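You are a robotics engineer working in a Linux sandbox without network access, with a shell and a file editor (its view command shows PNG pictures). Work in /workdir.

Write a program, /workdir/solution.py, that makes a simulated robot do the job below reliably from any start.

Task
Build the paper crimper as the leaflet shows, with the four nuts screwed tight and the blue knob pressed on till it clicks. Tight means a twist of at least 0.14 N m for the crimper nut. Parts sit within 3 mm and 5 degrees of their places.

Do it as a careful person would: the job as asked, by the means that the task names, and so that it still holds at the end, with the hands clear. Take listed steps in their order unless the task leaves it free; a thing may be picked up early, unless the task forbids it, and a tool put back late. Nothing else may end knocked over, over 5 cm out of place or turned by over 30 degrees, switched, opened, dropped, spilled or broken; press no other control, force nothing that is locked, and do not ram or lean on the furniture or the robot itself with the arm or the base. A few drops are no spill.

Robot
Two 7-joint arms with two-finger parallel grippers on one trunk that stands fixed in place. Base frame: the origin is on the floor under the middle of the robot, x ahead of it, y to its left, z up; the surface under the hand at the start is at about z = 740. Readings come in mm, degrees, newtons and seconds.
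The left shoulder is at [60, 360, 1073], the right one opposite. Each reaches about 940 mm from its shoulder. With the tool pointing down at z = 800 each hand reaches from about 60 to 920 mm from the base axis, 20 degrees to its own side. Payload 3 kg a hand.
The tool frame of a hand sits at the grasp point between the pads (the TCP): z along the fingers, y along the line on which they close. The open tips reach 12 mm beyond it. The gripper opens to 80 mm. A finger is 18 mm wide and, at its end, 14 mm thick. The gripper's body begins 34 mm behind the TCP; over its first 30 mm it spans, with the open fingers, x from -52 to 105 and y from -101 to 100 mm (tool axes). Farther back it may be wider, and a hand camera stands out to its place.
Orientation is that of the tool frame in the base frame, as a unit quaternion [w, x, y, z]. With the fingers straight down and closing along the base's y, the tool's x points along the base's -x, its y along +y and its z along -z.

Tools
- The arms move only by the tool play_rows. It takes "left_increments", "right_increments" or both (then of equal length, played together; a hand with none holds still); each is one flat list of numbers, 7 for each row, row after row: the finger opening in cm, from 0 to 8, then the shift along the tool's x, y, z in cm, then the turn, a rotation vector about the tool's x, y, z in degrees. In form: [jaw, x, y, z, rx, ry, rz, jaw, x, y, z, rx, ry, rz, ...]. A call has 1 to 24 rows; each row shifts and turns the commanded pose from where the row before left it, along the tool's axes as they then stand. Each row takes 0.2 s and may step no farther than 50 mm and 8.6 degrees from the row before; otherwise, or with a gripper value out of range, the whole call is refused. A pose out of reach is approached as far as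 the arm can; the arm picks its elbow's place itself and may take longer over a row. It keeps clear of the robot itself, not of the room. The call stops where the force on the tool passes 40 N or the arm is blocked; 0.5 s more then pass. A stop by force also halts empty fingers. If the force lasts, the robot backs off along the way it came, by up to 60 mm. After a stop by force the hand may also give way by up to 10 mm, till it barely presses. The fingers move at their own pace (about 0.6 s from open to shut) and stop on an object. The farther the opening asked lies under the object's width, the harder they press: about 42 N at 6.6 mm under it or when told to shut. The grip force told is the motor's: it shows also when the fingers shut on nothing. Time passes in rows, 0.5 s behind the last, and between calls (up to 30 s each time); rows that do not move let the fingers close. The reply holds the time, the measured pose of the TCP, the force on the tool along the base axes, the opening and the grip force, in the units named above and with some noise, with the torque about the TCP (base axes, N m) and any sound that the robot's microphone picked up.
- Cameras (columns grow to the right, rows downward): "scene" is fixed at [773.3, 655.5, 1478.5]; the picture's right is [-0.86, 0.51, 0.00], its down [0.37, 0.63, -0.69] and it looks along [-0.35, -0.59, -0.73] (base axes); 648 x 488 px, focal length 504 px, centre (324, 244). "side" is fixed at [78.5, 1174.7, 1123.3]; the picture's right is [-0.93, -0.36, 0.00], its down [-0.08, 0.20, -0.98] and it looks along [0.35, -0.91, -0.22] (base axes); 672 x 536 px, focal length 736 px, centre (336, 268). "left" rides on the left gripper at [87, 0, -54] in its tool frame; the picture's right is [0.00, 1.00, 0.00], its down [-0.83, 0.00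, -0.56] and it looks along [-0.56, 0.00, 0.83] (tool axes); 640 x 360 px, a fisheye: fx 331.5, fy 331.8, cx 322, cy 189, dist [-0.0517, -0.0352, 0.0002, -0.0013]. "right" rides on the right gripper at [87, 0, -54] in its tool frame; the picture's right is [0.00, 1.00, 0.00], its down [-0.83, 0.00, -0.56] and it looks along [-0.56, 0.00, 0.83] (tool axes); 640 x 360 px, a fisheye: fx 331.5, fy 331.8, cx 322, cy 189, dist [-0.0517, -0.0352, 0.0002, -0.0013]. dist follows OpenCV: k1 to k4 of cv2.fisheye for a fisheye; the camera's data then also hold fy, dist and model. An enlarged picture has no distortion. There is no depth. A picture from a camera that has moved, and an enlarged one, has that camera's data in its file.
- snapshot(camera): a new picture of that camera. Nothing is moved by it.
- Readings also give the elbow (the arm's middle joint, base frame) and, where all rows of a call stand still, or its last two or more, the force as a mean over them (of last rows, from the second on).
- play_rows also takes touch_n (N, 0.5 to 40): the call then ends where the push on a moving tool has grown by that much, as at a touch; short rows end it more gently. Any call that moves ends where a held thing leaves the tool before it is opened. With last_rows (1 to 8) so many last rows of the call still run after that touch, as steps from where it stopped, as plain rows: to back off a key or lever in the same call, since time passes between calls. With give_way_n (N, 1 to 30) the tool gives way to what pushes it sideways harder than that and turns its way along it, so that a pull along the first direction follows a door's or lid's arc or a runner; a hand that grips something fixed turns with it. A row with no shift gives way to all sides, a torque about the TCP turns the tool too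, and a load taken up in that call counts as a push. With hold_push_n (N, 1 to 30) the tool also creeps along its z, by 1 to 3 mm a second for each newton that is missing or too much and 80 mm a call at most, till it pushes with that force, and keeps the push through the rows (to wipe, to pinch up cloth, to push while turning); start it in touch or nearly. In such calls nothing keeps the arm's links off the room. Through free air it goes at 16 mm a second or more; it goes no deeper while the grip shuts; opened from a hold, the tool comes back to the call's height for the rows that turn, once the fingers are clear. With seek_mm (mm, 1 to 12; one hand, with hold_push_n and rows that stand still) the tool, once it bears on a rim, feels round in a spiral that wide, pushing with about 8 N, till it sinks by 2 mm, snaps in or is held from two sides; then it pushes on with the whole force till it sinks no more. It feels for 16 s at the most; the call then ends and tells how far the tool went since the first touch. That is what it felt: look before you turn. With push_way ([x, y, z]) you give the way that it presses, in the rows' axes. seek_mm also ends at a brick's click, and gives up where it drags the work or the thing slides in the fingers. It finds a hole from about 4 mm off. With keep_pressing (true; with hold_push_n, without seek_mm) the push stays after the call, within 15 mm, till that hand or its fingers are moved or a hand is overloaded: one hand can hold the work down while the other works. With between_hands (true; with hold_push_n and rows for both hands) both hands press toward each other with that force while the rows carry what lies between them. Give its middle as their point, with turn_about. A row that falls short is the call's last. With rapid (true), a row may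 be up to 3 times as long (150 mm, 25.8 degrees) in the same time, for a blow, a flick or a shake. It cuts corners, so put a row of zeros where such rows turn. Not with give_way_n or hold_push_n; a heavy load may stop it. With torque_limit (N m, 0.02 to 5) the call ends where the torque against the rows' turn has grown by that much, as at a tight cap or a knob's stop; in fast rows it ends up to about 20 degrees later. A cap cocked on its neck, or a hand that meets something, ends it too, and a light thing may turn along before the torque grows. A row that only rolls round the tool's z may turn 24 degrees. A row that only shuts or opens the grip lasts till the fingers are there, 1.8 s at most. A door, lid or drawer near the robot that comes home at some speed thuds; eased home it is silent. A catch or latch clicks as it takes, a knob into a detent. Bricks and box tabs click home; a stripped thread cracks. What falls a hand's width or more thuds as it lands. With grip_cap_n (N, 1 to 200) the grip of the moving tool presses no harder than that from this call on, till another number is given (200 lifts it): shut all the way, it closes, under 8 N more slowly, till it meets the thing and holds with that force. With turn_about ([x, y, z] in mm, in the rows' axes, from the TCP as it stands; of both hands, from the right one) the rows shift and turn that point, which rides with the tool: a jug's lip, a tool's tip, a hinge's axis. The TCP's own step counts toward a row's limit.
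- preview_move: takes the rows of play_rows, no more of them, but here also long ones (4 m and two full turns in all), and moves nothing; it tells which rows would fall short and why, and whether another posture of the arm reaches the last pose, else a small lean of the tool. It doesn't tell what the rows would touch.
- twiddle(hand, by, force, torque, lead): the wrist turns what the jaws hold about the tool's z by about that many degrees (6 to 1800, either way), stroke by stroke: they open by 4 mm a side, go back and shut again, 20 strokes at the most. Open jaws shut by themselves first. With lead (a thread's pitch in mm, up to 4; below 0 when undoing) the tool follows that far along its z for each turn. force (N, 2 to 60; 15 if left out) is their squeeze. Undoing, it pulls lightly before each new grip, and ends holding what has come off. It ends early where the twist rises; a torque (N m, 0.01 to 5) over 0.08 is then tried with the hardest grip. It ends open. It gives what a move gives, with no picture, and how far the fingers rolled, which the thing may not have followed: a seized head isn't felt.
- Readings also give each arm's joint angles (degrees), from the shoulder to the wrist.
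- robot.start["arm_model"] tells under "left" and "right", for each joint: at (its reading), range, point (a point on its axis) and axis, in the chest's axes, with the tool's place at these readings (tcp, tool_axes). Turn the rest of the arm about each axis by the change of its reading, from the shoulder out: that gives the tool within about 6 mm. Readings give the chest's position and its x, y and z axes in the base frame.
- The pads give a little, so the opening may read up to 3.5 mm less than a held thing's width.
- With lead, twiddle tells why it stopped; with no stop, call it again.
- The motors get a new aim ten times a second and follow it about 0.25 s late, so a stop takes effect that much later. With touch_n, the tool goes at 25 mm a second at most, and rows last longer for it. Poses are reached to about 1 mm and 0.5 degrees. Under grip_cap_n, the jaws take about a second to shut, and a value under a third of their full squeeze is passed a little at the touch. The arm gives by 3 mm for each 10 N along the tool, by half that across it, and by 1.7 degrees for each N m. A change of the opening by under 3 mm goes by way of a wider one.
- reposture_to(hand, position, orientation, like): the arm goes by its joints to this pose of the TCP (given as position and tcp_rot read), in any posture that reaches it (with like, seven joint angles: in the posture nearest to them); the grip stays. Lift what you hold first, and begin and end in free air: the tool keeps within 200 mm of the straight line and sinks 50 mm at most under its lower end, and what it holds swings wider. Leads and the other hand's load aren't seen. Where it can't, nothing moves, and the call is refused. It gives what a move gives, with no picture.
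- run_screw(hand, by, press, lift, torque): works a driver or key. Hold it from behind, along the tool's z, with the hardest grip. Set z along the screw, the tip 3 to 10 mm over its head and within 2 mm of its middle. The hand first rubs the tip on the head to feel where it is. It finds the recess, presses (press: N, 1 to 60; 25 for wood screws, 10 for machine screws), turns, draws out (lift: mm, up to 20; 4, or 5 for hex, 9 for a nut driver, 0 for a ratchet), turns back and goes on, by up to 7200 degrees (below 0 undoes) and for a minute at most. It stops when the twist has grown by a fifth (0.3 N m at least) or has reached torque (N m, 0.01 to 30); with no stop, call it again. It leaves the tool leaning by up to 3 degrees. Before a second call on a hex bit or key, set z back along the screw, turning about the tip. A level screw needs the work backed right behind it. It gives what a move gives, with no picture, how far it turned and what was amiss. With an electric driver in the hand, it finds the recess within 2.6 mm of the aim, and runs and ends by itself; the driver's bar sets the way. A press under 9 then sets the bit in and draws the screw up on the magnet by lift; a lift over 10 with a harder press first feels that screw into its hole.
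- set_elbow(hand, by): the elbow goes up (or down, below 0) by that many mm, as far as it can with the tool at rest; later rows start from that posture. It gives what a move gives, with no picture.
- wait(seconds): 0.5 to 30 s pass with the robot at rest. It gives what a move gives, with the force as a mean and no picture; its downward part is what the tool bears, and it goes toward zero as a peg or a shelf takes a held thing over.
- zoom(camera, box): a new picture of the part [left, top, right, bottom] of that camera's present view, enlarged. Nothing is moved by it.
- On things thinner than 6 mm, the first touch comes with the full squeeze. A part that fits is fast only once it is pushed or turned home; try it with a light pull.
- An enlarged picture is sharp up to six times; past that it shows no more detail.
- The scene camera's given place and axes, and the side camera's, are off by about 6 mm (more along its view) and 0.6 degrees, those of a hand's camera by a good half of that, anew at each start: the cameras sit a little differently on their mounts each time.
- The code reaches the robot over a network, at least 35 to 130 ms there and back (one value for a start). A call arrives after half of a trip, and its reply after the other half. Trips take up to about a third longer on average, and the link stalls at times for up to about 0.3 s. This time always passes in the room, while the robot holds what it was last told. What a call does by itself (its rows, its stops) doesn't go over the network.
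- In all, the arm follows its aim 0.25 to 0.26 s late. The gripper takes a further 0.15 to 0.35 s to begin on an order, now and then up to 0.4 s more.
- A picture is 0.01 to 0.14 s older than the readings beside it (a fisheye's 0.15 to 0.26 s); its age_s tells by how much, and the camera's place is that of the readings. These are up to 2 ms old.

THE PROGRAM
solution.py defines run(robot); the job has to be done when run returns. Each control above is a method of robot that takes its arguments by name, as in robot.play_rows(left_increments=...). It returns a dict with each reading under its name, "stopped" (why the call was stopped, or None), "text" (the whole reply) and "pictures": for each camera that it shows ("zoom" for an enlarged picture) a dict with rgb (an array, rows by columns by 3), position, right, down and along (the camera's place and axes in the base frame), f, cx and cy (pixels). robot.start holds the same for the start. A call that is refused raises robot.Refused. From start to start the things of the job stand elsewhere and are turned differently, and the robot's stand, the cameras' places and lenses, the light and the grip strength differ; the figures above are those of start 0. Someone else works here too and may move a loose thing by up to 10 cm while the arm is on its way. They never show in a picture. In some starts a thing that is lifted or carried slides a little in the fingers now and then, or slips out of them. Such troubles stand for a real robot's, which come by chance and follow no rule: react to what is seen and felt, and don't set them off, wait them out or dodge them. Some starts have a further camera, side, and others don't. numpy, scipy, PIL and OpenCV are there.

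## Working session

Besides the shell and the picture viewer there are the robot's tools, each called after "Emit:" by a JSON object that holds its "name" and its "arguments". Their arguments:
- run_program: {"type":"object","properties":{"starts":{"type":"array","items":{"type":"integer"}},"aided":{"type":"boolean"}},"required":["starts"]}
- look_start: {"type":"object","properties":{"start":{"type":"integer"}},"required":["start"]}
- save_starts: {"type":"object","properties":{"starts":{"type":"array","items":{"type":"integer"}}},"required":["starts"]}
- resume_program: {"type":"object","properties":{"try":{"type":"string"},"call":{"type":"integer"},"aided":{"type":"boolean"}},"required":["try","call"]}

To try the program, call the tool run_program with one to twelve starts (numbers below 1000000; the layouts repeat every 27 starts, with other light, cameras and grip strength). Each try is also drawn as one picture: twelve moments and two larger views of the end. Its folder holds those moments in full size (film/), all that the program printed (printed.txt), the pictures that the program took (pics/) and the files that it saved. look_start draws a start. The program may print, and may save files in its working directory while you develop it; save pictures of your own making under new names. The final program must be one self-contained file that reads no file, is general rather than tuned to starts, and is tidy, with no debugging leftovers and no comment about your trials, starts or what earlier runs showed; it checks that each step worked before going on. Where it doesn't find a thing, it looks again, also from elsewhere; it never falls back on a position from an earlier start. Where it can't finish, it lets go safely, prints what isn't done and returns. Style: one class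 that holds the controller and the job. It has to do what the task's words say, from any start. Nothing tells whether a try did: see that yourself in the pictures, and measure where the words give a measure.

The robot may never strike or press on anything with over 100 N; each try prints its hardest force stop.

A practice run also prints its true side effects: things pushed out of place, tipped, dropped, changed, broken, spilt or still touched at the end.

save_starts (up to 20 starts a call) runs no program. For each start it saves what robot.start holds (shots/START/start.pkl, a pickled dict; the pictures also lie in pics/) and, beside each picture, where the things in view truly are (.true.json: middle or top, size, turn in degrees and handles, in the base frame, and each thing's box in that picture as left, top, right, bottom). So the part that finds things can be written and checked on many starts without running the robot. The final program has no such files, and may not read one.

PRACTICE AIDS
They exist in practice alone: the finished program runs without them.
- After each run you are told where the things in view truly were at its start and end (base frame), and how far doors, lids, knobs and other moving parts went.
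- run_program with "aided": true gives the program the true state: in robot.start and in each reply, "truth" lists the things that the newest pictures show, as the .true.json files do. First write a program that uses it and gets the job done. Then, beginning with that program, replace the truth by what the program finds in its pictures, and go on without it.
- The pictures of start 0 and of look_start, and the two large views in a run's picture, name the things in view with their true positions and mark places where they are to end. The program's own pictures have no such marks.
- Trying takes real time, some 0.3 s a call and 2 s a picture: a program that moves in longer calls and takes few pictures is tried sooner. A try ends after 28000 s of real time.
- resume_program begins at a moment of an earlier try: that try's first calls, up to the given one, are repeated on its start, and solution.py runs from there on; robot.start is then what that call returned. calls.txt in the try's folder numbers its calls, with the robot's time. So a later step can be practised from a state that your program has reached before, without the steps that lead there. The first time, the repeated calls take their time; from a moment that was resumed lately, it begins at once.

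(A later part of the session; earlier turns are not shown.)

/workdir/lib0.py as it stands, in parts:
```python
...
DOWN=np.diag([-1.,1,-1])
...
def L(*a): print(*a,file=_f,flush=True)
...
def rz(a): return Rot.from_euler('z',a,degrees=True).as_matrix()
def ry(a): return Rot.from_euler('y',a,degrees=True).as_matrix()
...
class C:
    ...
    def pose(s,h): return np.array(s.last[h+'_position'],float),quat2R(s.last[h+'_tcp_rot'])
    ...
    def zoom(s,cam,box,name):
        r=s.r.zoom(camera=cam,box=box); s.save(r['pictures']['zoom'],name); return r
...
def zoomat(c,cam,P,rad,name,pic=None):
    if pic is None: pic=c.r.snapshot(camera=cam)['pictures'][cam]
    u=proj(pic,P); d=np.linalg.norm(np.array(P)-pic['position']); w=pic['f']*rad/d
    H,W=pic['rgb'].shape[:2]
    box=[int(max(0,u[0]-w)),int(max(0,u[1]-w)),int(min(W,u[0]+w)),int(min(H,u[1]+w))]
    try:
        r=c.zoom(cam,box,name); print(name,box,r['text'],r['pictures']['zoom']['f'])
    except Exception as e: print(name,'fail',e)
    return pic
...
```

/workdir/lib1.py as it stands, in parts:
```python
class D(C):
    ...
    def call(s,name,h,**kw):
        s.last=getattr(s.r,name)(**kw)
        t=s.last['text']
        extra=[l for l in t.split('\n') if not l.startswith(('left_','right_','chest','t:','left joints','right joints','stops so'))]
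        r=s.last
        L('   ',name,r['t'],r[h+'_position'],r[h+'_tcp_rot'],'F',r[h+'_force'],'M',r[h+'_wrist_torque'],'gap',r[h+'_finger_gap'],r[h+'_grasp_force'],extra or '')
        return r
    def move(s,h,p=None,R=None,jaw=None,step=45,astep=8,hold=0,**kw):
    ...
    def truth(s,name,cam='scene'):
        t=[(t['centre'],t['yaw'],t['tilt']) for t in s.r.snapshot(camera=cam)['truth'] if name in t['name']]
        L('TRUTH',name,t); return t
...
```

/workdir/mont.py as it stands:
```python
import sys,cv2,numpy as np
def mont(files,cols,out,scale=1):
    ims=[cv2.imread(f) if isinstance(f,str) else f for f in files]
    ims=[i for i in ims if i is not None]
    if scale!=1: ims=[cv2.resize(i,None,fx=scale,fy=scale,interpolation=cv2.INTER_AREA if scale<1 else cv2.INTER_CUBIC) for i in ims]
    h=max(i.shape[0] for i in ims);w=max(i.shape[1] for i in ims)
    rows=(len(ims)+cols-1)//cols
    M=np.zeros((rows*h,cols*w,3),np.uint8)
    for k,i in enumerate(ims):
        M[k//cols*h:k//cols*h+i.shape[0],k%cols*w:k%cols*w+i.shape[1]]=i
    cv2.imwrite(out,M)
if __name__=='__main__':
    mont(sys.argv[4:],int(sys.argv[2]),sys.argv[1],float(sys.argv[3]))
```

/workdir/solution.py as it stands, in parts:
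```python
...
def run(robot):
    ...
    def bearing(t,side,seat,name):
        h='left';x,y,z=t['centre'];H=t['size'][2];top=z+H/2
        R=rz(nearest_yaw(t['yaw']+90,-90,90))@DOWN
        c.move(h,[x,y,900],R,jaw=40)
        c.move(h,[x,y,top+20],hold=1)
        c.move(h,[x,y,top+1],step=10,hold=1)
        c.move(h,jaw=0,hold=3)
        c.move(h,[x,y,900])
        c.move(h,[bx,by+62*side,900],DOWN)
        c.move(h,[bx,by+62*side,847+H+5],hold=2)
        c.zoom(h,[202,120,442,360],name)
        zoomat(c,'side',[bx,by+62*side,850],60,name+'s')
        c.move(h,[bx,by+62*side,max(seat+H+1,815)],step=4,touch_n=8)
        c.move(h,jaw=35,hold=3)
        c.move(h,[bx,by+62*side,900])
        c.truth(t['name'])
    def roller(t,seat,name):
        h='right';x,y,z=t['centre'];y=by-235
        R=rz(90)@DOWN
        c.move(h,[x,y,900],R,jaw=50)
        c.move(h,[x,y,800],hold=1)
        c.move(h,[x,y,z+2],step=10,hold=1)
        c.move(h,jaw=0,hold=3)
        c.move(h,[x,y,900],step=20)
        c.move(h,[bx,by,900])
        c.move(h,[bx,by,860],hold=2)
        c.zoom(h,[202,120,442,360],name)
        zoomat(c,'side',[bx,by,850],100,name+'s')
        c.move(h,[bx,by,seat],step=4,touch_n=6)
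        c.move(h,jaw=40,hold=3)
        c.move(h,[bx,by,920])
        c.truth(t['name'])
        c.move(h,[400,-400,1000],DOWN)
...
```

```bash
cd /workdir; D=$(ls -d runs/* | tail -1); grep -A1 -E "touch_n|TRUTH" $D/log.txt | grep -v "^--"| cut -c1-260; grep -m3 "gap 1" $D/log.txt;  python3 mont.py v/a.png 4 0.7 $D/{low1,low1s,dr,drs,mid1,mid1s,tr,trs,cap1,cap1s,cap-1,end}.png; tail -2 $D/calls.txt
```

```text
move left [498.  32. 815.] {'touch_n': 8}
    play_rows 16.7 [497.7, 31.9, 814.8] [0.001, -0.001, 1.0, 0.0] F [-0.4, -0.4, -0.2] M [0.01, -0.05, -0.02] gap 15.8 27.7 
TRUTH lower bearing [([498.0, 32.0, 775.0], -90.0, 0), ([440.0, 434.0, 752.0], 101.0, 0)]
move left [440. 434. 900.] 
move left [498. -92. 815.] {'touch_n': 8}
    play_rows 37.6 [497.9, -92.1, 816.0] [0.001, 0.001, 1.0, -0.001] F [-0.4, -0.3, 0.3] M [0.0, 0.03, 0.0] gap 15.5 27.6 
TRUTH lower bearing [([498.0, 32.0, 775.0], -90.0, 0), ([498.0, -92.0, 775.0], 90.0, 0)]
move left [ 450.  350. 1000.] 
move right [498. -30. 785.] {'touch_n': 6}
    play_rows 62.1 [497.7, -29.3, 789.7] [-0.001, 0.708, -0.706, 0.0] F [0.3, -0.4, -1.3] M [-0.03, 0.02, 0.05] gap 25.2 27.6 ["stopped in row 19 (right hand): the force on the tool changed by as much as was asked; the commanded pose now lies on the row's line
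TRUTH drive roller [([497.0, -43.0, 787.0], -173.0, 90)]
move right [ 400. -400. 1000.] 
move left [498.  32. 815.] {'touch_n': 8}
    play_rows 83.7 [496.6, 31.8, 816.3] [0.001, 0.003, 1.0, 0.001] F [0.6, 0.2, 0.0] M [-0.01, -0.02, -0.01] gap 15.4 27.6 
TRUTH middle bearing [([497.0, 32.0, 800.0], -90.0, 0), ([607.0, 373.0, 753.0], -83.0, 0)]
move left [607. 373. 900.] 
move left [498. -92. 815.] {'touch_n': 8}
    play_rows 103.8 [496.9, -92.0, 816.6] [0.001, 0.001, 1.0, -0.002] F [0.2, 0.3, -0.9] M [-0.02, 0.04, 0.03] gap 15.8 28.1 
TRUTH middle bearing [([497.0, 32.0, 800.0], -90.0, 0), ([498.0, -92.0, 800.0], -90.0, 0)]
move left [ 450.  350. 1000.] 
move right [498. -30. 812.] {'touch_n': 6}
    play_rows 126.0 [498.6, -30.7, 816.0] [0.001, 0.707, -0.707, 0.001] F [-0.6, 0.0, -0.8] M [0.02, 0.0, 0.02] gap 25.2 28.1 ["stopped in row 12 (right hand): the force on the tool changed by as much as was asked; the commanded pose now lies on the row's line
TRUTH top roller [([499.0, -29.0, 814.0], -180.0, 90)]
move right [ 400. -400. 1000.] 
move left [498.  32. 829.] {'touch_n': 8}
    play_rows 147.8 [497.7, 32.4, 838.8] [0.001, 0.001, 1.0, -0.003] F [-0.3, -0.3, -0.6] M [0.0, 0.03, 0.0] gap 15.8 28.1 ["stopped in row 10 (left hand): the force on the tool changed by as much as was asked; the commanded pose now lies on the row's line, as
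TRUTH bearing cap [([498.0, 32.0, 822.0], 90.0, 0), ([450.0, 177.0, 757.0], 167.0, 0)]
move left [450. 177. 900.] 
move left [498. -92. 829.] {'touch_n': 8}
    play_rows 166.0 [498.1, -92.0, 838.7] [0.0, -0.001, 1.0, 0.001] F [-0.1, -1.2, 0.0] M [0.03, 0.03, 0.01] gap 15.6 28.1 ["stopped in row 10 (left hand): the force on the tool changed by as much as was asked; the commanded pose now lies on the row's line, as
TRUTH bearing cap [([498.0, 32.0, 822.0], 90.0, 0), ([499.0, -92.0, 822.0], 90.0, 0)]
move left [ 450.  350. 1000.] 
    play_rows 8.9 [586.1, 166.2, 773.9] [0.002, 0.243, 0.97, 0.001] F [0.1, -0.4, -0.4] M [-0.03, -0.02, 0.0] gap 15.9 28.3 
    play_rows 10.1 [587.0, 165.6, 899.6] [0.0, 0.242, 0.97, 0.001] F [0.8, -0.4, -0.7] M [0.03, 0.01, 0.01] gap 15.9 28.3 
    play_rows 11.4 [498.0, 31.0, 900.3] [0.002, 0.003, 1.0, 0.0] F [1.0, 0.7, -0.1] M [0.0, 0.07, 0.04] gap 15.8 28.6 
119 172.4 s snapshot
120 172.5 s zoom
```

View /workdir/v/a.png

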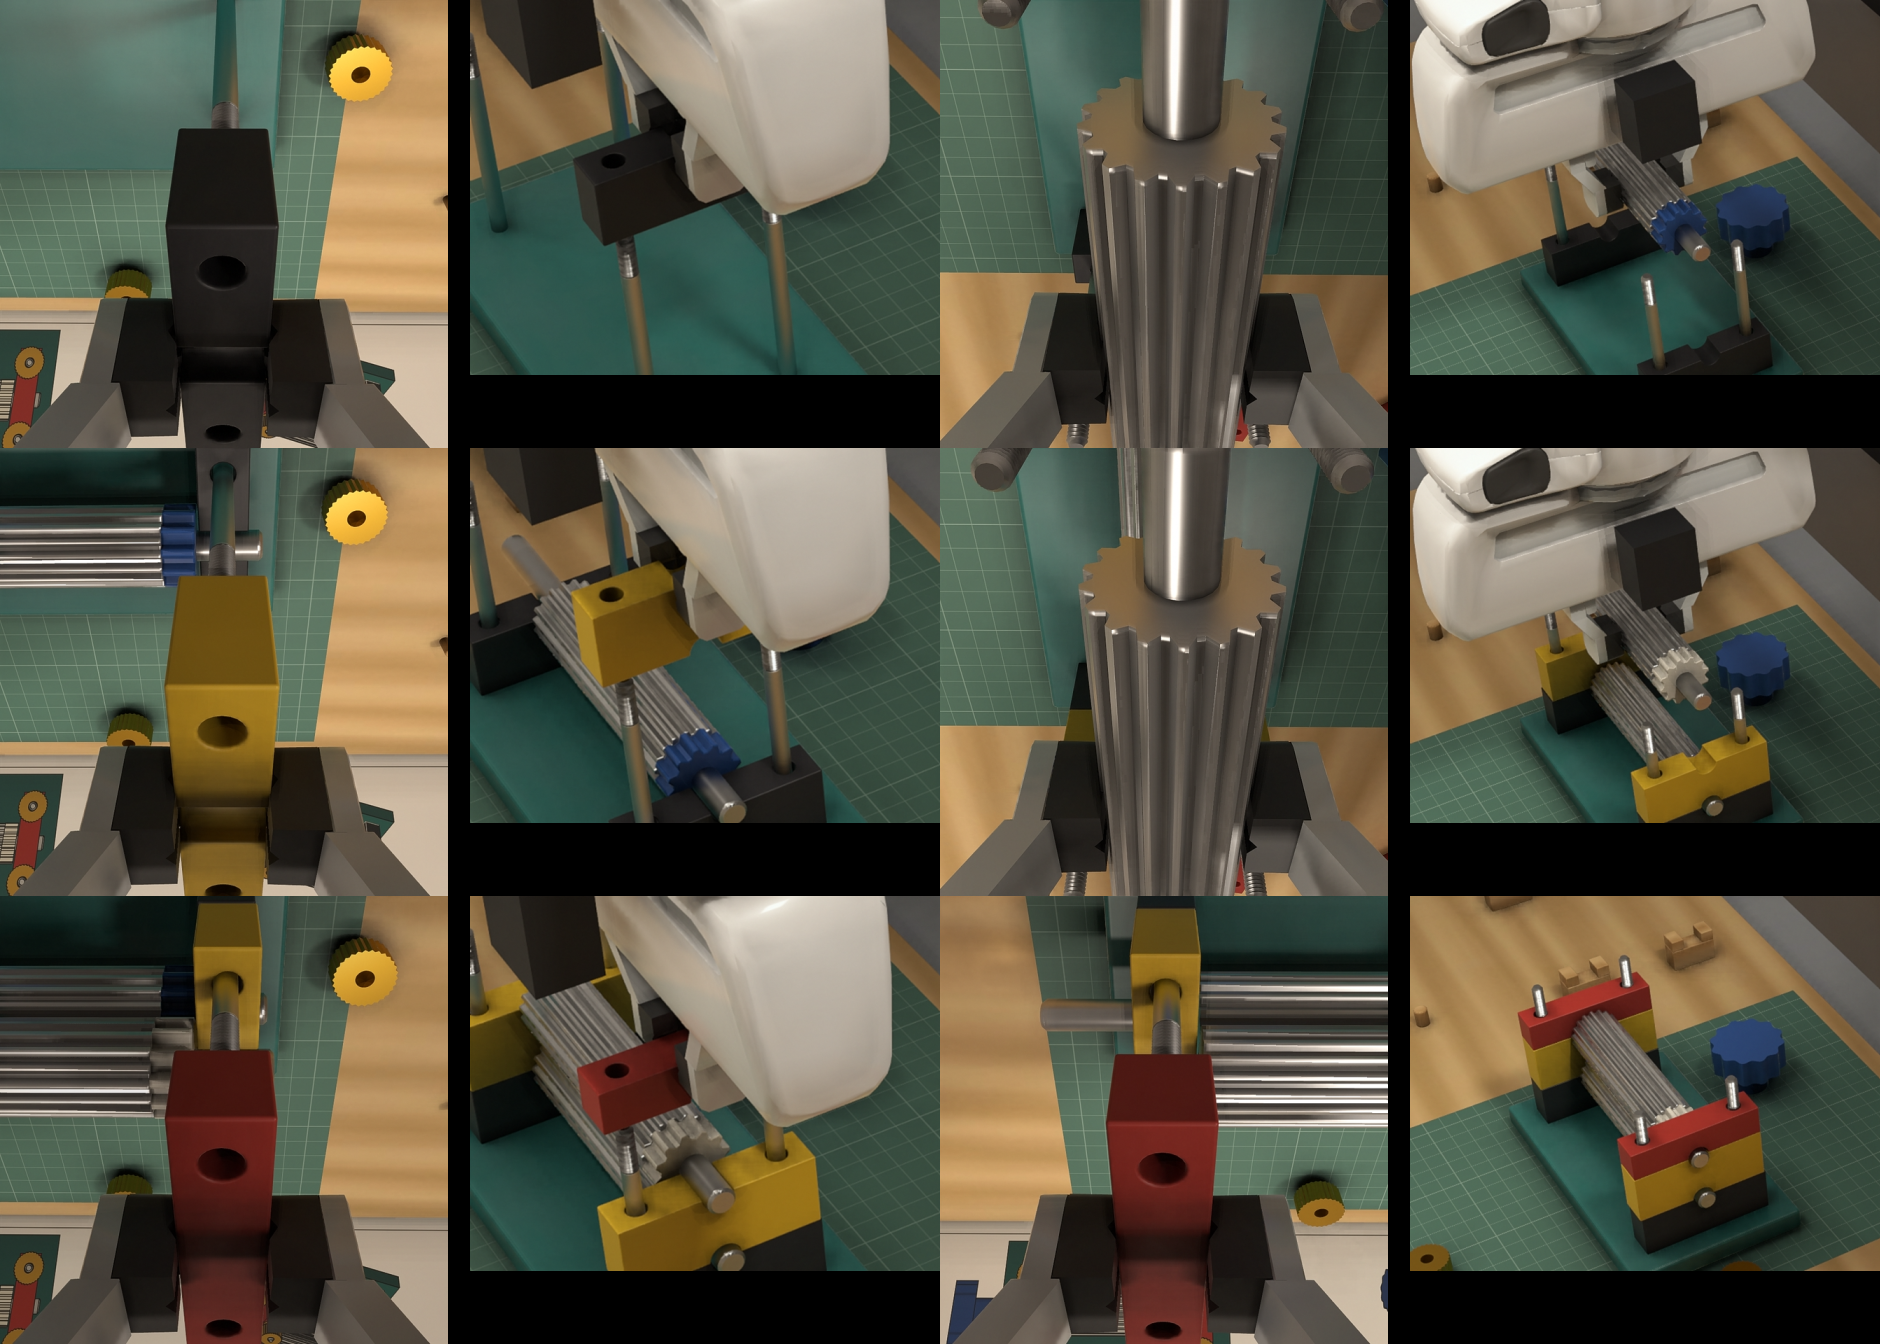

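```bash
cd /workdir; sed -i "s/print(name,box,r\['text'\],r\['pictures'\]\['zoom'\]\['f'\])/pass/" lib0.py; cat lib0.py lib1.py > solution.py; cat >> solution.py <<'E'
def run(robot):
    robot.start.update(robot.wait(seconds=0.5))
    c=D(robot)
    bx,by=498,-30
    h='left'
    x,y=500,80
    R=rz(90)@DOWN
    c.move(h,[x,y,900],R,jaw=40)
    c.move(h,[x,y,790],hold=1)
    c.move(h,[x,y,764],step=10,hold=1)
    c.move(h,jaw=0,hold=3)
    c.move(h,[x,y,900])
    c.move(h,[bx-25,by+62,900],R)
    c.move(h,[bx-25,by+62,867],hold=2)
    c.zoom(h,[242,200,402,360],'a')
    zoomat(c,'side',[bx-25,by+62,850],40,'b')
    c.move(h,[bx-25,by+62,845],step=1.5,touch_n=4)
    c.zoom(h,[242,200,402,360],'c')
    zoomat(c,'side',[bx-25,by+62,850],40,'d')
    c.truth('nut')
    c.move(h,hold=4,hold_push_n=4)
    for i in range(4):
        c.move(h,None,rz(-60)@c.cmd[h][1],astep=15,hold_push_n=4)
    c.truth('nut')
    c.move(h,jaw=30,hold=3)
    c.truth('nut')
    c.move(h,None,rz(100)@c.cmd[h][1],astep=20)
    c.call('twiddle',h,hand=h,by=720,force=15,torque=0.2,lead=1.0)
    c.truth('nut')
    c.zoom(h,[242,200,402,360],'e')
    c.call('twiddle',h,hand=h,by=1800,force=15,torque=0.2,lead=1.0)
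    c.truth('nut')
    c.zoom(h,[242,200,402,360],'f')
E
```

```text
(no output)
```

Emit:
{"name": "resume_program", "arguments": {"try": "runs/007_start2", "call": 120, "aided": true}}

```text
start 2: the program ran to its end; ended at 195 s after 31 calls; force stops 0; side effects: none; picture: runs/008_start2/film.png
truly, at the start (base frame, mm): lower bearing middle [586.0, 166.0, 761.0], turned -118.0 degrees; lower bearing middle [440.0, 434.0, 752.0], turned 101.0 degrees; drive roller middle [388.0, -278.0, 768.0], turned -177.0 degrees; middle bearing middle [538.0, 439.0, 753.0], turned -118.0 degrees; middle bearing middle [607.0, 373.0, 753.0], turned -83.0 degrees; top roller middle [458.0, -265.0, 768.0], turned -179.0 degrees; bearing cap middle [370.0, 218.0, 757.0], turned 139.0 degrees; bearing cap middle [450.0, 177.0, 757.0], turned 167.0 degrees; crimper nut middle [500.0, 80.0, 756.0], turned -100.0 degrees; crimper nut middle [736.0, 233.0, 747.0], turned 1.0 degrees; crimper nut middle [628.0, -17.0, 756.0], turned 95.0 degrees; crimper nut middle [343.0, 27.0, 756.0], turned -137.0 degrees; winding knob middle [415.0, -72.0, 764.0], turned 85.0 degrees; crimper base middle [498.0, -30.0, 798.0], turned -90.0 degrees; paper crimper leaflet middle [758.0, -30.0, 873.0], turned -90.0 degrees; paper crimper board middle [498.0, -30.0, 755.0], turned -90.0 degrees
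truly, at the end (base frame, mm): lower bearing middle [498.0, 32.0, 775.0], turned -90.0 degrees; lower bearing middle [498.0, -92.0, 775.0], turned 90.0 degrees; drive roller middle [498.0, -42.0, 787.0], turned 27.0 degrees; middle bearing middle [498.0, 32.0, 800.0], turned -90.0 degrees; middle bearing middle [607.0, 373.0, 753.0], turned -83.0 degrees; top roller middle [498.0, -29.0, 813.0], turned -76.0 degrees; bearing cap middle [370.0, 218.0, 757.0], turned 139.0 degrees; bearing cap middle [450.0, 177.0, 757.0], turned 167.0 degrees; crimper nut middle [368.0, -47.0, 759.0], turned 62.0 degrees; crimper nut middle [736.0, 233.0, 747.0], turned 1.0 degrees; crimper nut middle [628.0, -17.0, 756.0], turned 95.0 degrees; crimper nut middle [343.0, 27.0, 756.0], turned -137.0 degrees; winding knob middle [415.0, -72.0, 764.0], turned 85.0 degrees; crimper base middle [498.0, -30.0, 798.0], turned -90.0 degrees; paper crimper board middle [498.0, -30.0, 755.0], turned -90.0 degrees; paper crimper leaflet middle [758.0, -30.0, 873.0], turned -90.0 degrees
```

```bash
cd /workdir; D=$(ls -d runs/* | tail -1); tail -n +14 $D/log.txt | cut -c1-520;  python3 mont.py v/a.png 3 0.7 $D/{a,b,c,d,e,f}.png; tail -2 $D/calls.txt
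```

```text
    play_rows 176.5 [472.9, 31.2, 868.2] [-0.001, -0.707, 0.707, -0.001] F [0.4, 0.3, 3.5] M [-0.01, -0.01, -0.02] gap 19.4 27.8 
move left [473.  32. 845.] {'touch_n': 4}
    play_rows 177.9 [473.0, 30.9, 868.3] [0.0, -0.707, 0.707, 0.0] F [-0.3, -0.3, -0.4] M [0.0, 0.01, -0.02] gap 19.4 27.8 ["stopped in row 3 (left hand): the force on the tool changed by as much as was asked; the commanded pose now lies on the row's line, as far along as the tool got"]
TRUTH nut [([473.0, 37.0, 854.0], -112.0, 6), ([736.0, 233.0, 747.0], 1.0, 0), ([628.0, -17.0, 756.0], 95.0, 0), ([343.0, 27.0, 756.0], -137.0, 0)]
move left [473.   30.9 868.3] {'hold_push_n': 4}
    play_rows 179.8 [473.1, 30.9, 868.2] [0.0, -0.707, 0.707, 0.0] F [-0.6, 0.8, 2.6] M [0.01, 0.02, 0.0] gap 19.4 28.0 
move left [473.1  30.9 868.2] {'hold_push_n': 4}
    play_rows 181.3 [473.3, 30.8, 868.2] [-0.001, -0.257, 0.966, -0.001] F [-0.5, 1.2, 5.5] M [0.03, 0.0, 0.01] gap 19.4 27.1 
move left [473.3  30.8 868.2] {'hold_push_n': 4}
    play_rows 182.9 [473.3, 31.2, 868.1] [-0.002, 0.261, 0.965, 0.0] F [-0.6, 0.1, 3.7] M [-0.01, 0.0, -0.02] gap 19.4 27.5 
move left [473.3  31.2 868.1] {'hold_push_n': 4}
    play_rows 184.3 [472.7, 30.5, 868.0] [0.001, 0.711, 0.703, 0.002] F [-0.5, -0.5, 2.1] M [-0.03, 0.0, -0.02] gap 19.4 27.4 
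move left [472.7  30.5 868. ] {'hold_push_n': 4}
    play_rows 185.7 [472.5, 30.5, 868.1] [0.0, 0.967, 0.255, 0.002] F [-1.0, -0.3, 3.1] M [0.04, 0.01, -0.02] gap 19.4 28.1 
TRUTH nut [([468.0, 28.0, 854.0], 7.0, 7), ([736.0, 233.0, 747.0], 1.0, 0), ([628.0, -17.0, 756.0], 95.0, 0), ([343.0, 27.0, 756.0], -137.0, 0)]
move left [472.5  30.5 868.1] 
    play_rows 187.5 [472.6, 30.7, 866.5] [-0.001, 0.966, 0.258, 0.001] F [-0.4, 0.0, 0.3] M [0.0, -0.02, -0.01] gap 30.1 0.1 ['heard: thud']
TRUTH nut [([368.0, -47.0, 759.0], 62.0, 90), ([736.0, 233.0, 747.0], 1.0, 0), ([628.0, -17.0, 756.0], 95.0, 0), ([343.0, 27.0, 756.0], -137.0, 0)]
move left [472.5  30.5 868.1] 
    play_rows 189.2 [473.1, 31.6, 866.7] [-0.003, 0.42, 0.907, -0.002] F [0.2, 0.8, 0.0] M [-0.01, 0.01, -0.03] gap 30.1 0.0 
    twiddle 192.4 [472.9, 31.4, 867.0] [-0.003, 0.422, 0.907, -0.002] F [-0.2, 0.3, 0.2] M [0.02, 0.0, 0.02] gap 0.1 12.2 ['fingers rolled: 0.0', 'strokes: 0', 'stopped: the jaws are shut, and hold nothing']
TRUTH nut [([368.0, -47.0, 759.0], 62.0, 90), ([736.0, 233.0, 747.0], 1.0, 0), ([628.0, -17.0, 756.0], 95.0, 0), ([343.0, 27.0, 756.0], -137.0, 0)]
    twiddle 194.7 [472.9, 31.4, 867.0] [-0.003, 0.422, 0.907, -0.002] F [0.5, -0.1, 0.5] M [-0.03, -0.04, 0.0] gap 0.1 12.0 ['fingers rolled: 0.0', 'strokes: 0', 'stopped: the jaws are shut, and hold nothing']
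TRUTH nut [([368.0, -47.0, 759.0], 62.0, 90), ([736.0, 233.0, 747.0], 1.0, 0), ([628.0, -17.0, 756.0], 95.0, 0), ([343.0, 27.0, 756.0], -137.0, 0)]
150 194.8 s snapshot
151 194.8 s zoom
```

View /workdir/v/a.png

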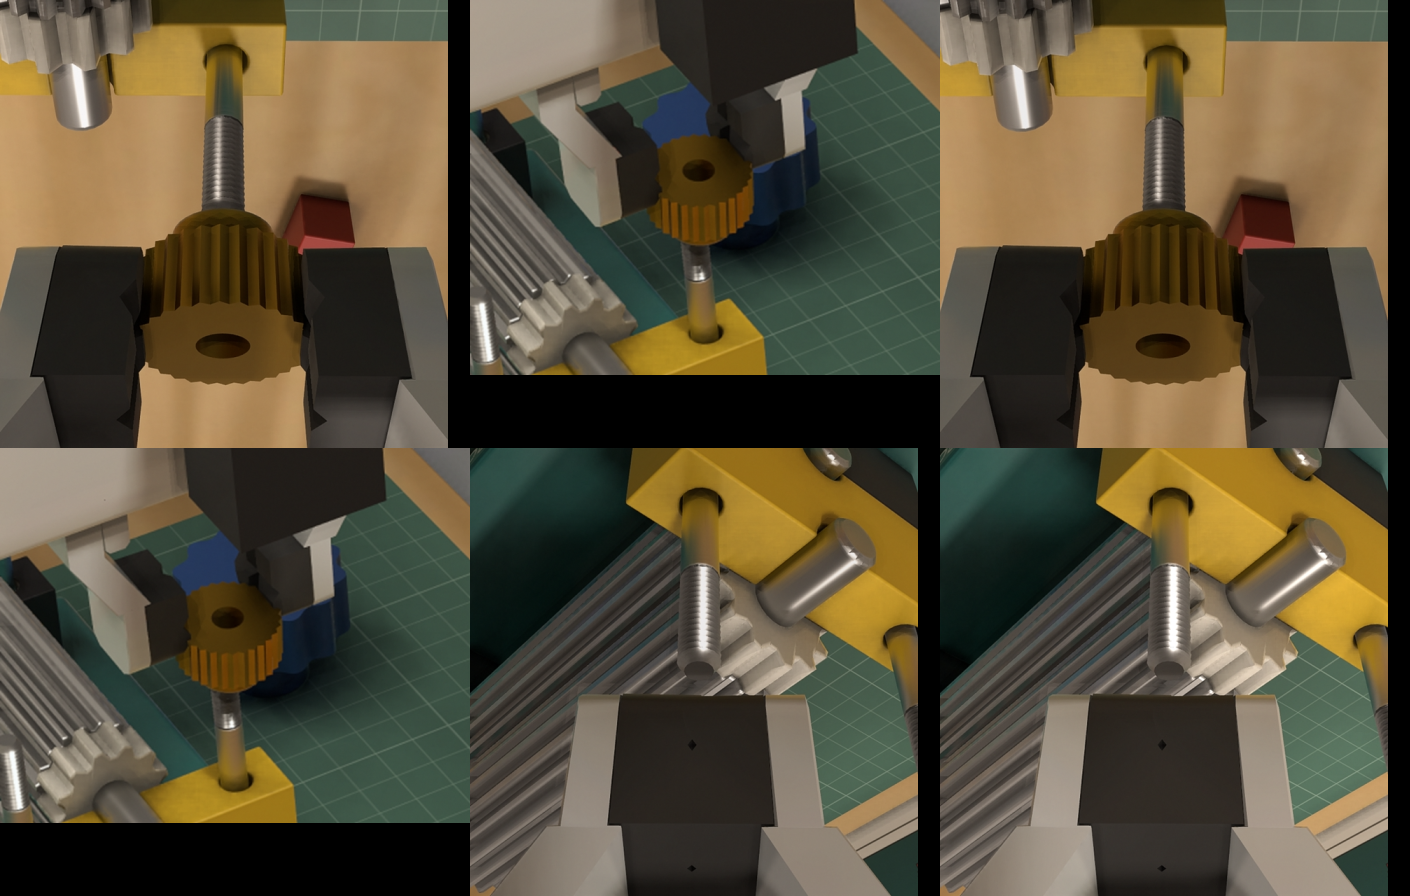

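```bash
cd /workdir; D=$(ls -d runs/* | tail -1); head -14 $D/log.txt | cut -c1-420; sed -n '50,70p' $D/calls.txt | tr '\n' ';'; echo;  sed -n '50,70p' runs/007_start2/calls.txt| tr '\n' ';'
```

```text
move left [500.  80. 900.] 
    play_rows 168.4 [499.7, 78.4, 899.7] [0.0, -0.706, 0.708, -0.001] F [-0.7, 0.4, -0.5] M [0.05, -0.02, 0.03] gap 40.3 0.0 
move left [500.  80. 790.] 
    play_rows 169.8 [500.2, 79.7, 789.2] [0.001, -0.706, 0.708, -0.001] F [0.2, 0.0, 0.9] M [0.02, -0.02, -0.01] gap 40.3 0.0 
move left [500.  80. 764.] 
    play_rows 171.2 [501.5, 75.5, 772.1] [-0.013, -0.704, 0.71, -0.022] F [-2.2, -1.1, 16.7] M [-1.48, 0.0, -0.15] gap 40.3 0.1 
move left [500.  80. 764.] 
    play_rows 173.0 [501.8, 75.6, 772.1] [-0.014, -0.705, 0.709, -0.021] F [-1.6, -1.1, 16.1] M [-1.48, -0.02, -0.16] gap 20.6 27.8 
move left [500.  80. 900.] 
    play_rows 174.3 [499.6, 80.4, 899.4] [-0.001, -0.707, 0.707, 0.001] F [0.0, -0.5, -0.7] M [0.03, -0.03, 0.0] gap 20.6 28.0 
move left [473.  32. 900.] 
    play_rows 175.3 [473.4, 31.9, 900.1] [-0.001, -0.707, 0.707, -0.001] F [0.3, -0.3, -0.6] M [-0.02, 0.04, 0.0] gap 20.6 27.8 
move left [473.  32. 867.] 
    play_rows 176.5 [472.9, 31.2, 868.2] [-0.001, -0.707, 0.707, -0.001] F [0.4, 0.3, 3.5] M [-0.01, -0.01, -0.02] gap 19.4 27.8 
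50 76.0 s play_rows;51 78.5 s play_rows;52 79.7 s play_rows;53 79.7 s zoom;54 79.8 s snapshot;55 79.9 s zoom;56 81.2 s play_rows;57 82.7 s play_rows;58 83.7 s play_rows;59 83.7 s snapshot;60 85.9 s play_rows;61 87.3 s play_rows;62 88.4 s play_rows;63 90.2 s play_rows;64 91.4 s play_rows;65 94.3 s play_rows;66 95.5 s play_rows;67 95.5 s zoom;68 95.7 s snapshot;69 95.8 s zoom;70 99.6 s play_rows;
50 75.7 s play_rows;51 78.5 s play_rows;52 79.7 s play_rows;53 79.7 s zoom;54 79.8 s snapshot;55 79.9 s zoom;56 83.7 s play_rows;57 85.5 s play_rows;58 86.5 s play_rows;59 86.5 s snapshot;60 89.5 s play_rows;61 91.6 s play_rows;62 92.8 s play_rows;63 94.6 s play_rows;64 95.7 s play_rows;65 98.5 s play_rows;66 99.7 s play_rows;67 99.7 s zoom;68 99.9 s snapshot;69 100.0 s zoom;70 103.8 s play_rows;
```

View /workdir/runs/008_start2/film.png

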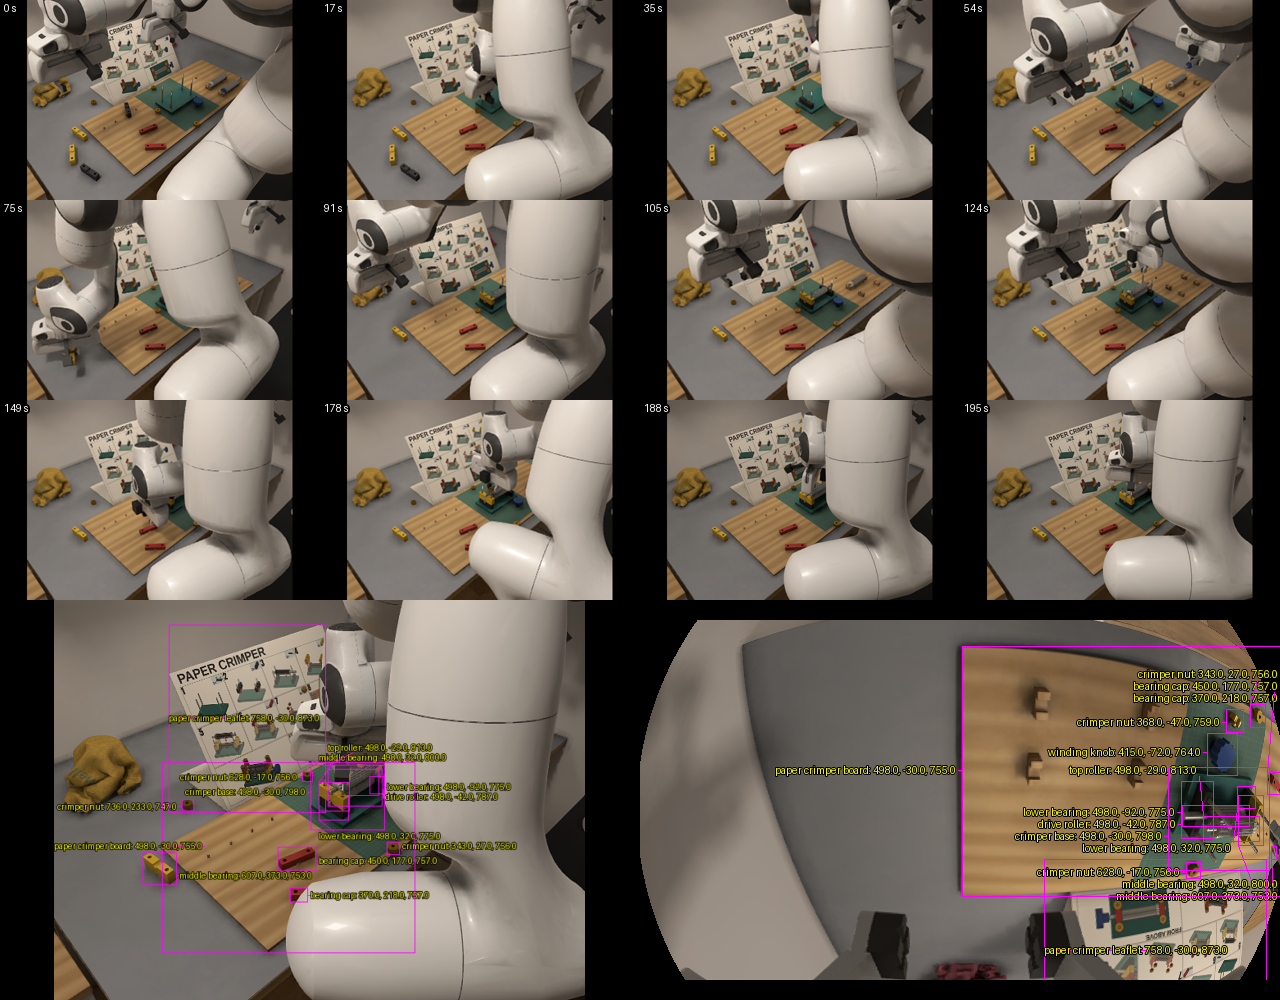

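```bash
cd /workdir; cat > kin0.py <<'E'
import numpy as np,pickle
from scipy.spatial.transform import Rotation as Rot
from lib0 import rz,ry,rx,DOWN
np.set_printoptions(precision=0,suppress=True,linewidth=170)
d=pickle.load(open('shots/2/start.pkl','rb'))
class Arm:
    def __init__(s,m,chest):
        s.at=np.array(m['at']);s.lim=np.array(m['range']);s.pt=np.array(m['point'])+chest;s.ax=np.array(m['axis']);s.p=np.array(m['tcp'])+chest;s.R=np.array(m['tool_axes']).T
    def fk(s,q):
        R=np.eye(3);t=np.zeros(3);P=[];A=[]
        Rs=Rot.from_rotvec(s.ax*(q-s.at)[:,None],degrees=True).as_matrix()
        for i in range(7):
            P.append(R@s.pt[i]+t);A.append(R@s.ax[i])
            t=R@(s.pt[i]-Rs[i]@s.pt[i])+t;R=R@Rs[i]
        return R@s.p+t,R@s.R,np.array(P),np.array(A)
    def ik(s,p,R,q):
        q=np.array(q,float)
        for it in range(200):
            p0,R0,P,A=s.fk(q)
            e=np.r_[(p-p0)/300,Rot.from_matrix(R@R0.T).as_rotvec()]
            J=np.vstack([np.cross(A,p0-P).T/300,A.T])
            mid=s.lim.mean(1);half=(s.lim[:,1]-s.lim[:,0])/2;u=(q-mid)/half
            Jp=J.T@np.linalg.inv(J@J.T+1e-3*np.eye(6))
            dq=Jp@e-(np.eye(7)-Jp@J)@(u**7*.3+u*.02)*(it<180)
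            q=np.clip(q+np.degrees(dq)*min(1,.3/abs(dq).max()),*s.lim.T)
        return q,np.linalg.norm(e),P
if __name__=='__main__':
    a=Arm(d['arm_model']['right'],np.array(d['chest position']))
    print(a.fk(np.array([22.9, 8.0, 6.4, 124.2, 11.4, 43.6, 111.1]))[:2])
    for b in ((448,-30),(548,20),(648,-30),(598,-180),(498,-180),(448,-80)):
        for name,R in (('up65',rz(-90)@ry(65)@DOWN),('up50',rz(-90)@ry(50)@DOWN),('dn35',rz(90)@ry(-35)@DOWN)):
            for q7 in (100,-190,-50):
                q,e,P=a.ik(np.array([b[0],b[1]-125,787]),R,[10,20,10,110,-30,50,q7])
                if e<.01: print(b,name,q,round(e,3),'wrist',P[4],'elbow',P[3])
E
python3 kin0.py
```

```text
(array([549., -67., 979.]), array([[-0.,  1., -0.],
       [ 1.,  0.,  0.],
       [ 0., -0., -1.]]))
(448, -30) up65 [-11.  29.  19. 141.  88.  55.  12.] 0.0 wrist [ 430. -306.  953.] elbow [ 284. -378. 1310.]
(448, -30) up50 [ -4.  24.  20. 143.  89.  41.  19.] 0.0 wrist [ 419. -260.  984.] elbow [ 259. -347. 1332.]
(448, -30) up50 [ -37.   56.   34.  124. -130.  -27. -152.] 0.0 wrist [ 490. -363.  861.] elbow [ 329. -502. 1192.]
(448, -30) dn35 [ -17.   41.   20.  127. -122.  -26.   33.] 0.0 wrist [ 496. -334.  914.] elbow [ 324. -410. 1259.]
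(448, -30) dn35 [   6.   20.   17.  144.   84.   27. -149.] 0.0 wrist [ 403. -212. 1000.] elbow [ 240. -316. 1342.]
(448, -30) dn35 [ -40.   38.   59.  149.   48.    3. -127.] 0.0 wrist [ 377. -231.  987.] elbow [ 280. -452. 1296.]
(548, 20) up65 [ -9.  39.  22. 123.  84.  51.  23.] 0.0 wrist [ 514. -258.  948.] elbow [ 319. -368. 1271.]
(548, 20) up50 [ -0.  34.  19. 125.  80.  38.  32.] 0.0 wrist [ 501. -216.  977.] elbow [ 300. -333. 1293.]
(548, 20) dn35 [-38.  53.  52. 131. -24.  10. -67.] 0.0 wrist [ 467. -252.  937.] elbow [ 324. -482. 1221.]
(548, 20) dn35 [  -2.   33.   26.  127.   61.   22. -128.] 0.0 wrist [ 479. -179.  988.] elbow [ 294. -331. 1299.]
(548, 20) dn35 [-28.  44.  48. 132.  19.  10. -99.] 0.0 wrist [ 461. -212.  965.] elbow [ 318. -426. 1262.]
(648, -30) up65 [ -9.  47.  16. 106.  72.  57.  34.] 0.0 wrist [ 599. -312.  941.] elbow [ 345. -381. 1232.]
(648, -30) up50 [ -0.  41.  11. 108.  67.  47.  42.] 0.0 wrist [ 589. -272.  970.] elbow [ 330. -345. 1256.]
(648, -30) dn35 [-31.  52.  46. 115.   1.  23. -90.] 0.0 wrist [ 560. -273.  957.] elbow [ 335. -458. 1220.]
(648, -30) dn35 [  -8.   41.   23.  112.   42.   30. -117.] 0.0 wrist [ 570. -241.  980.] elbow [ 326. -362. 1263.]
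(648, -30) dn35 [ -21.   46.   36.  114.   24.   25. -106.] 0.0 wrist [ 563. -254.  970.] elbow [ 332. -411. 1247.]
(598, -180) up65 [-19.  41.   8. 114.  65.  68.  28.] 0.0 wrist [ 557. -460.  945.] elbow [ 319. -436. 1257.]
(598, -180) up50 [-12.  35.   5. 119.  62.  55.  33.] 0.0 wrist [ 550. -416.  977.] elbow [ 306. -402. 1284.]
(598, -180) dn35 [ -54.   48.   50.  126.   -2.   27. -101.] 0.0 wrist [ 512. -410.  966.] elbow [ 269. -543. 1245.]
(598, -180) dn35 [ -20.   33.   19.  123.   45.   37. -133.] 0.0 wrist [ 533. -375.  991.] elbow [ 291. -414. 1297.]
(598, -180) dn35 [ -35.   37.   34.  125.   31.   31. -124.] 0.0 wrist [ 525. -384.  985.] elbow [ 286. -462. 1286.]
(498, -180) up65 [-19.  32.   6. 132.  68.  67.  18.] 0.0 wrist [ 471. -457.  950.] elbow [ 288. -430. 1297.]
(498, -180) up50 [-12.  26.   5. 137.  68.  53.  23.] 0.0 wrist [ 464. -411.  982.] elbow [ 268. -397. 1322.]
(498, -180) dn35 [ -17.   22.   16.  141.   59.   34. -146.] 0.0 wrist [ 449. -364.  999.] elbow [ 250. -394. 1336.]
(498, -180) dn35 [ -36.   25.   34.  142.   50.   28. -140.] 0.0 wrist [ 442. -368.  995.] elbow [ 247. -437. 1330.]
(448, -80) up65 [-13.  28.  13. 142.  82.  60.  12.] 0.0 wrist [ 430. -356.  952.] elbow [ 279. -392. 1313.]
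(448, -80) up65 [ -7.  28.   8. 142.  84.  62.  12.] 0.0 wrist [ 430. -356.  953.] elbow [ 279. -377. 1315.]
(448, -80) up50 [ -6.  22.  14. 145.  83.  45.  19.] 0.0 wrist [ 420. -310.  984.] elbow [ 254. -361. 1336.]
(448, -80) up50 [ -40.   55.   32.  123. -135.  -31. -150.] 0.0 wrist [ 492. -413.  862.] elbow [ 317. -520. 1197.]
(448, -80) dn35 [ -22.   41.   18.  127. -127.  -29.   32.] 0.0 wrist [ 495. -385.  914.] elbow [ 317. -435. 1260.]
(448, -80) dn35 [  -0.   19.   16.  146.   79.   29. -151.] 0.0 wrist [ 405. -261. 1001.] elbow [ 236. -338. 1347.]
(448, -80) dn35 [ -27.   24.   42.  147.   71.   20. -147.] 0.0 wrist [ 400. -263.  999.] elbow [ 249. -393. 1337.]
```

```bash
cd /workdir; python3 - <<'E'
s=open('runs/007_start2/solution.py').read()
a=s.index('def run(robot)')
body=s[a:].replace("c.zoom(h,[202,120,442,360],name)","pass").replace("zoomat(c,'side',[bx,by+62*side,850],60,name+'s')","pass").replace("zoomat(c,'side',[bx,by,850],100,name+'s')","pass").replace("c.truth(t['name'])","pass")
body=body.replace("max(seat+H+1,815)],step=4,touch_n=8)","{761:815,785:817,812:842}[seat]],step=4)").replace("seat],step=4,touch_n=6)","seat+5.5],step=4)")
body=body[:body.index("    away()\n    zoomat")]
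body+='''
    L('NUT')
    h='left'
    x,y=500,80
    R=rz(-90)@DOWN
    c.move(h,[x,y,900],R,jaw=40)
    c.move(h,[x,y,790],hold=1)
    c.move(h,[x,y,764],step=10,hold=1)
    c.move(h,jaw=0,hold=3)
    c.move(h,[x,y,900])
    c.move(h,[bx-25,by+62,900],rz(90)@DOWN)
    c.move(h,[bx-25,by+62,867],hold=2)
    c.zoom(h,[242,200,402,360],'a')
    c.move(h,[bx-25,by+62,845],step=1.5,touch_n=4)
    c.zoom(h,[242,200,402,360],'c')
    c.truth('nut',h)
    c.move(h,hold=4,hold_push_n=4)
    for i in range(4):
        c.move(h,None,rz(-60)@c.cmd[h][1],astep=15,hold_push_n=4)
    c.truth('nut',h)
    c.move(h,jaw=30,hold=3)
    c.truth('nut',h)
    c.move(h,None,rz(100)@c.cmd[h][1],astep=8)
    c.call('twiddle',h,hand=h,by=720,force=15,torque=0.2,lead=1.0)
    c.truth('nut',h)
    c.zoom(h,[242,200,402,360],'e')
    c.call('twiddle',h,hand=h,by=1800,force=15,torque=0.2,lead=1.0)
    c.truth('nut',h)
    c.zoom(h,[242,200,402,360],'f')
    c.cmd[h]=c.pose(h)
    c.move(h,c.cmd[h][0]+[0,0,60],jaw=30)
    away()
    L('KNOB')
    h='right'
    k=np.array([415,-72,772.]);R1=ry(-25)@DOWN;zt=R1[:,2]
    c.move(h,k-zt*100,R1,jaw=60)
    c.move(h,k-zt*30,hold=1)
    c.move(h,k-zt*2,step=10,hold=1)
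    c.move(h,jaw=0,hold=3)
    c.move(h,k-zt*2+[-10,0,130])
    c.zoom(h,[202,120,442,360],'k0')
    R2=rz(-90)@ry(65)@DOWN
    c.move(h,[bx,by-200,880],R2)
    g=np.array([bx,by-100-23,787])-R2[:,2]*2
    c.move(h,g+[0,-20,0],step=20,hold=1)
    c.move(h,g+[0,-4,0],step=5,hold=2)
    c.zoom(h,[202,120,442,360],'k1')
    c.truth('knob',h)
    c.move(h,g+[0,20,0],step=1.5,touch_n=6)
    c.zoom(h,[202,120,442,360],'k2')
    c.truth('knob',h)
    for i in range(14):
        r=c.move(h,c.cmd[h][0]+[0,1.5,0],hold=2)
        if 'click' in r['text'] or r['stopped']: break
    c.zoom(h,[202,120,442,360],'k3')
    c.truth('knob',h);c.truth('base',h)
    c.move(h,jaw=60,hold=3)
    c.move(h,c.cmd[h][0]-R2[:,2]*60)
    c.truth('knob',h)
'''
open('solution.py','w').write(open('lib0.py').read()+open('lib1.py').read()+body)
E
```

```text
(no output)
```

Emit:
{"name": "run_program", "arguments": {"starts": [2], "aided": true}}

```text
start 2: the program ran to its end; ended at 246 s after 147 calls; force stops 0; side effects: none; picture: runs/009_start2/film.png
truly, at the start (base frame, mm): lower bearing middle [586.0, 166.0, 761.0], turned -118.0 degrees; lower bearing middle [440.0, 434.0, 752.0], turned 101.0 degrees; drive roller middle [388.0, -278.0, 768.0], turned -177.0 degrees; middle bearing middle [538.0, 439.0, 753.0], turned -118.0 degrees; middle bearing middle [607.0, 373.0, 753.0], turned -83.0 degrees; top roller middle [458.0, -265.0, 768.0], turned -179.0 degrees; bearing cap middle [370.0, 218.0, 757.0], turned 139.0 degrees; bearing cap middle [450.0, 177.0, 757.0], turned 167.0 degrees; crimper nut middle [500.0, 80.0, 756.0], turned -100.0 degrees; crimper nut middle [736.0, 233.0, 747.0], turned 1.0 degrees; crimper nut middle [628.0, -17.0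, 756.0], turned 95.0 degrees; crimper nut middle [343.0, 27.0, 756.0], turned -137.0 degrees; winding knob middle [415.0, -72.0, 764.0], turned 85.0 degrees; crimper base middle [498.0, -30.0, 798.0], turned -90.0 degrees; paper crimper leaflet middle [758.0, -30.0, 873.0], turned -90.0 degrees; paper crimper board middle [498.0, -30.0, 755.0], turned -90.0 degrees
truly, at the end (base frame, mm): lower bearing middle [498.0, 48.0, 775.0], turned -90.0 degrees; lower bearing middle [498.0, -78.0, 775.0], turned 90.0 degrees; drive roller middle [498.0, -26.0, 787.0], turned -28.0 degrees; middle bearing middle [513.0, 146.0, 762.0], turned -96.0 degrees; middle bearing middle [498.0, -78.0, 800.0], turned -90.0 degrees; top roller middle [498.0, -15.0, 813.0], turned 80.0 degrees; bearing cap middle [498.0, 46.0, 820.0], turned 90.0 degrees; bearing cap middle [498.0, -78.0, 822.0], turned 90.0 degrees; crimper nut middle [500.0, 92.0, 756.0], turned -100.0 degrees; crimper nut middle [736.0, 233.0, 747.0], turned 1.0 degrees; crimper nut middle [628.0, -6.0, 756.0], turned 95.0 degrees; crimper nut middle [343.0, 38.0, 756.0], turned -137.0 degrees; winding knob middle [499.0, -121.0, 768.0], turned -4.0 degrees; paper crimper board middle [498.0, -19.0, 755.0], turned -90.0 degrees; crimper base middle [498.0, -15.0, 798.0], turned -90.0 degrees; paper crimper leaflet middle [758.0, -30.0, 873.0], turned -90.0 degrees
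```

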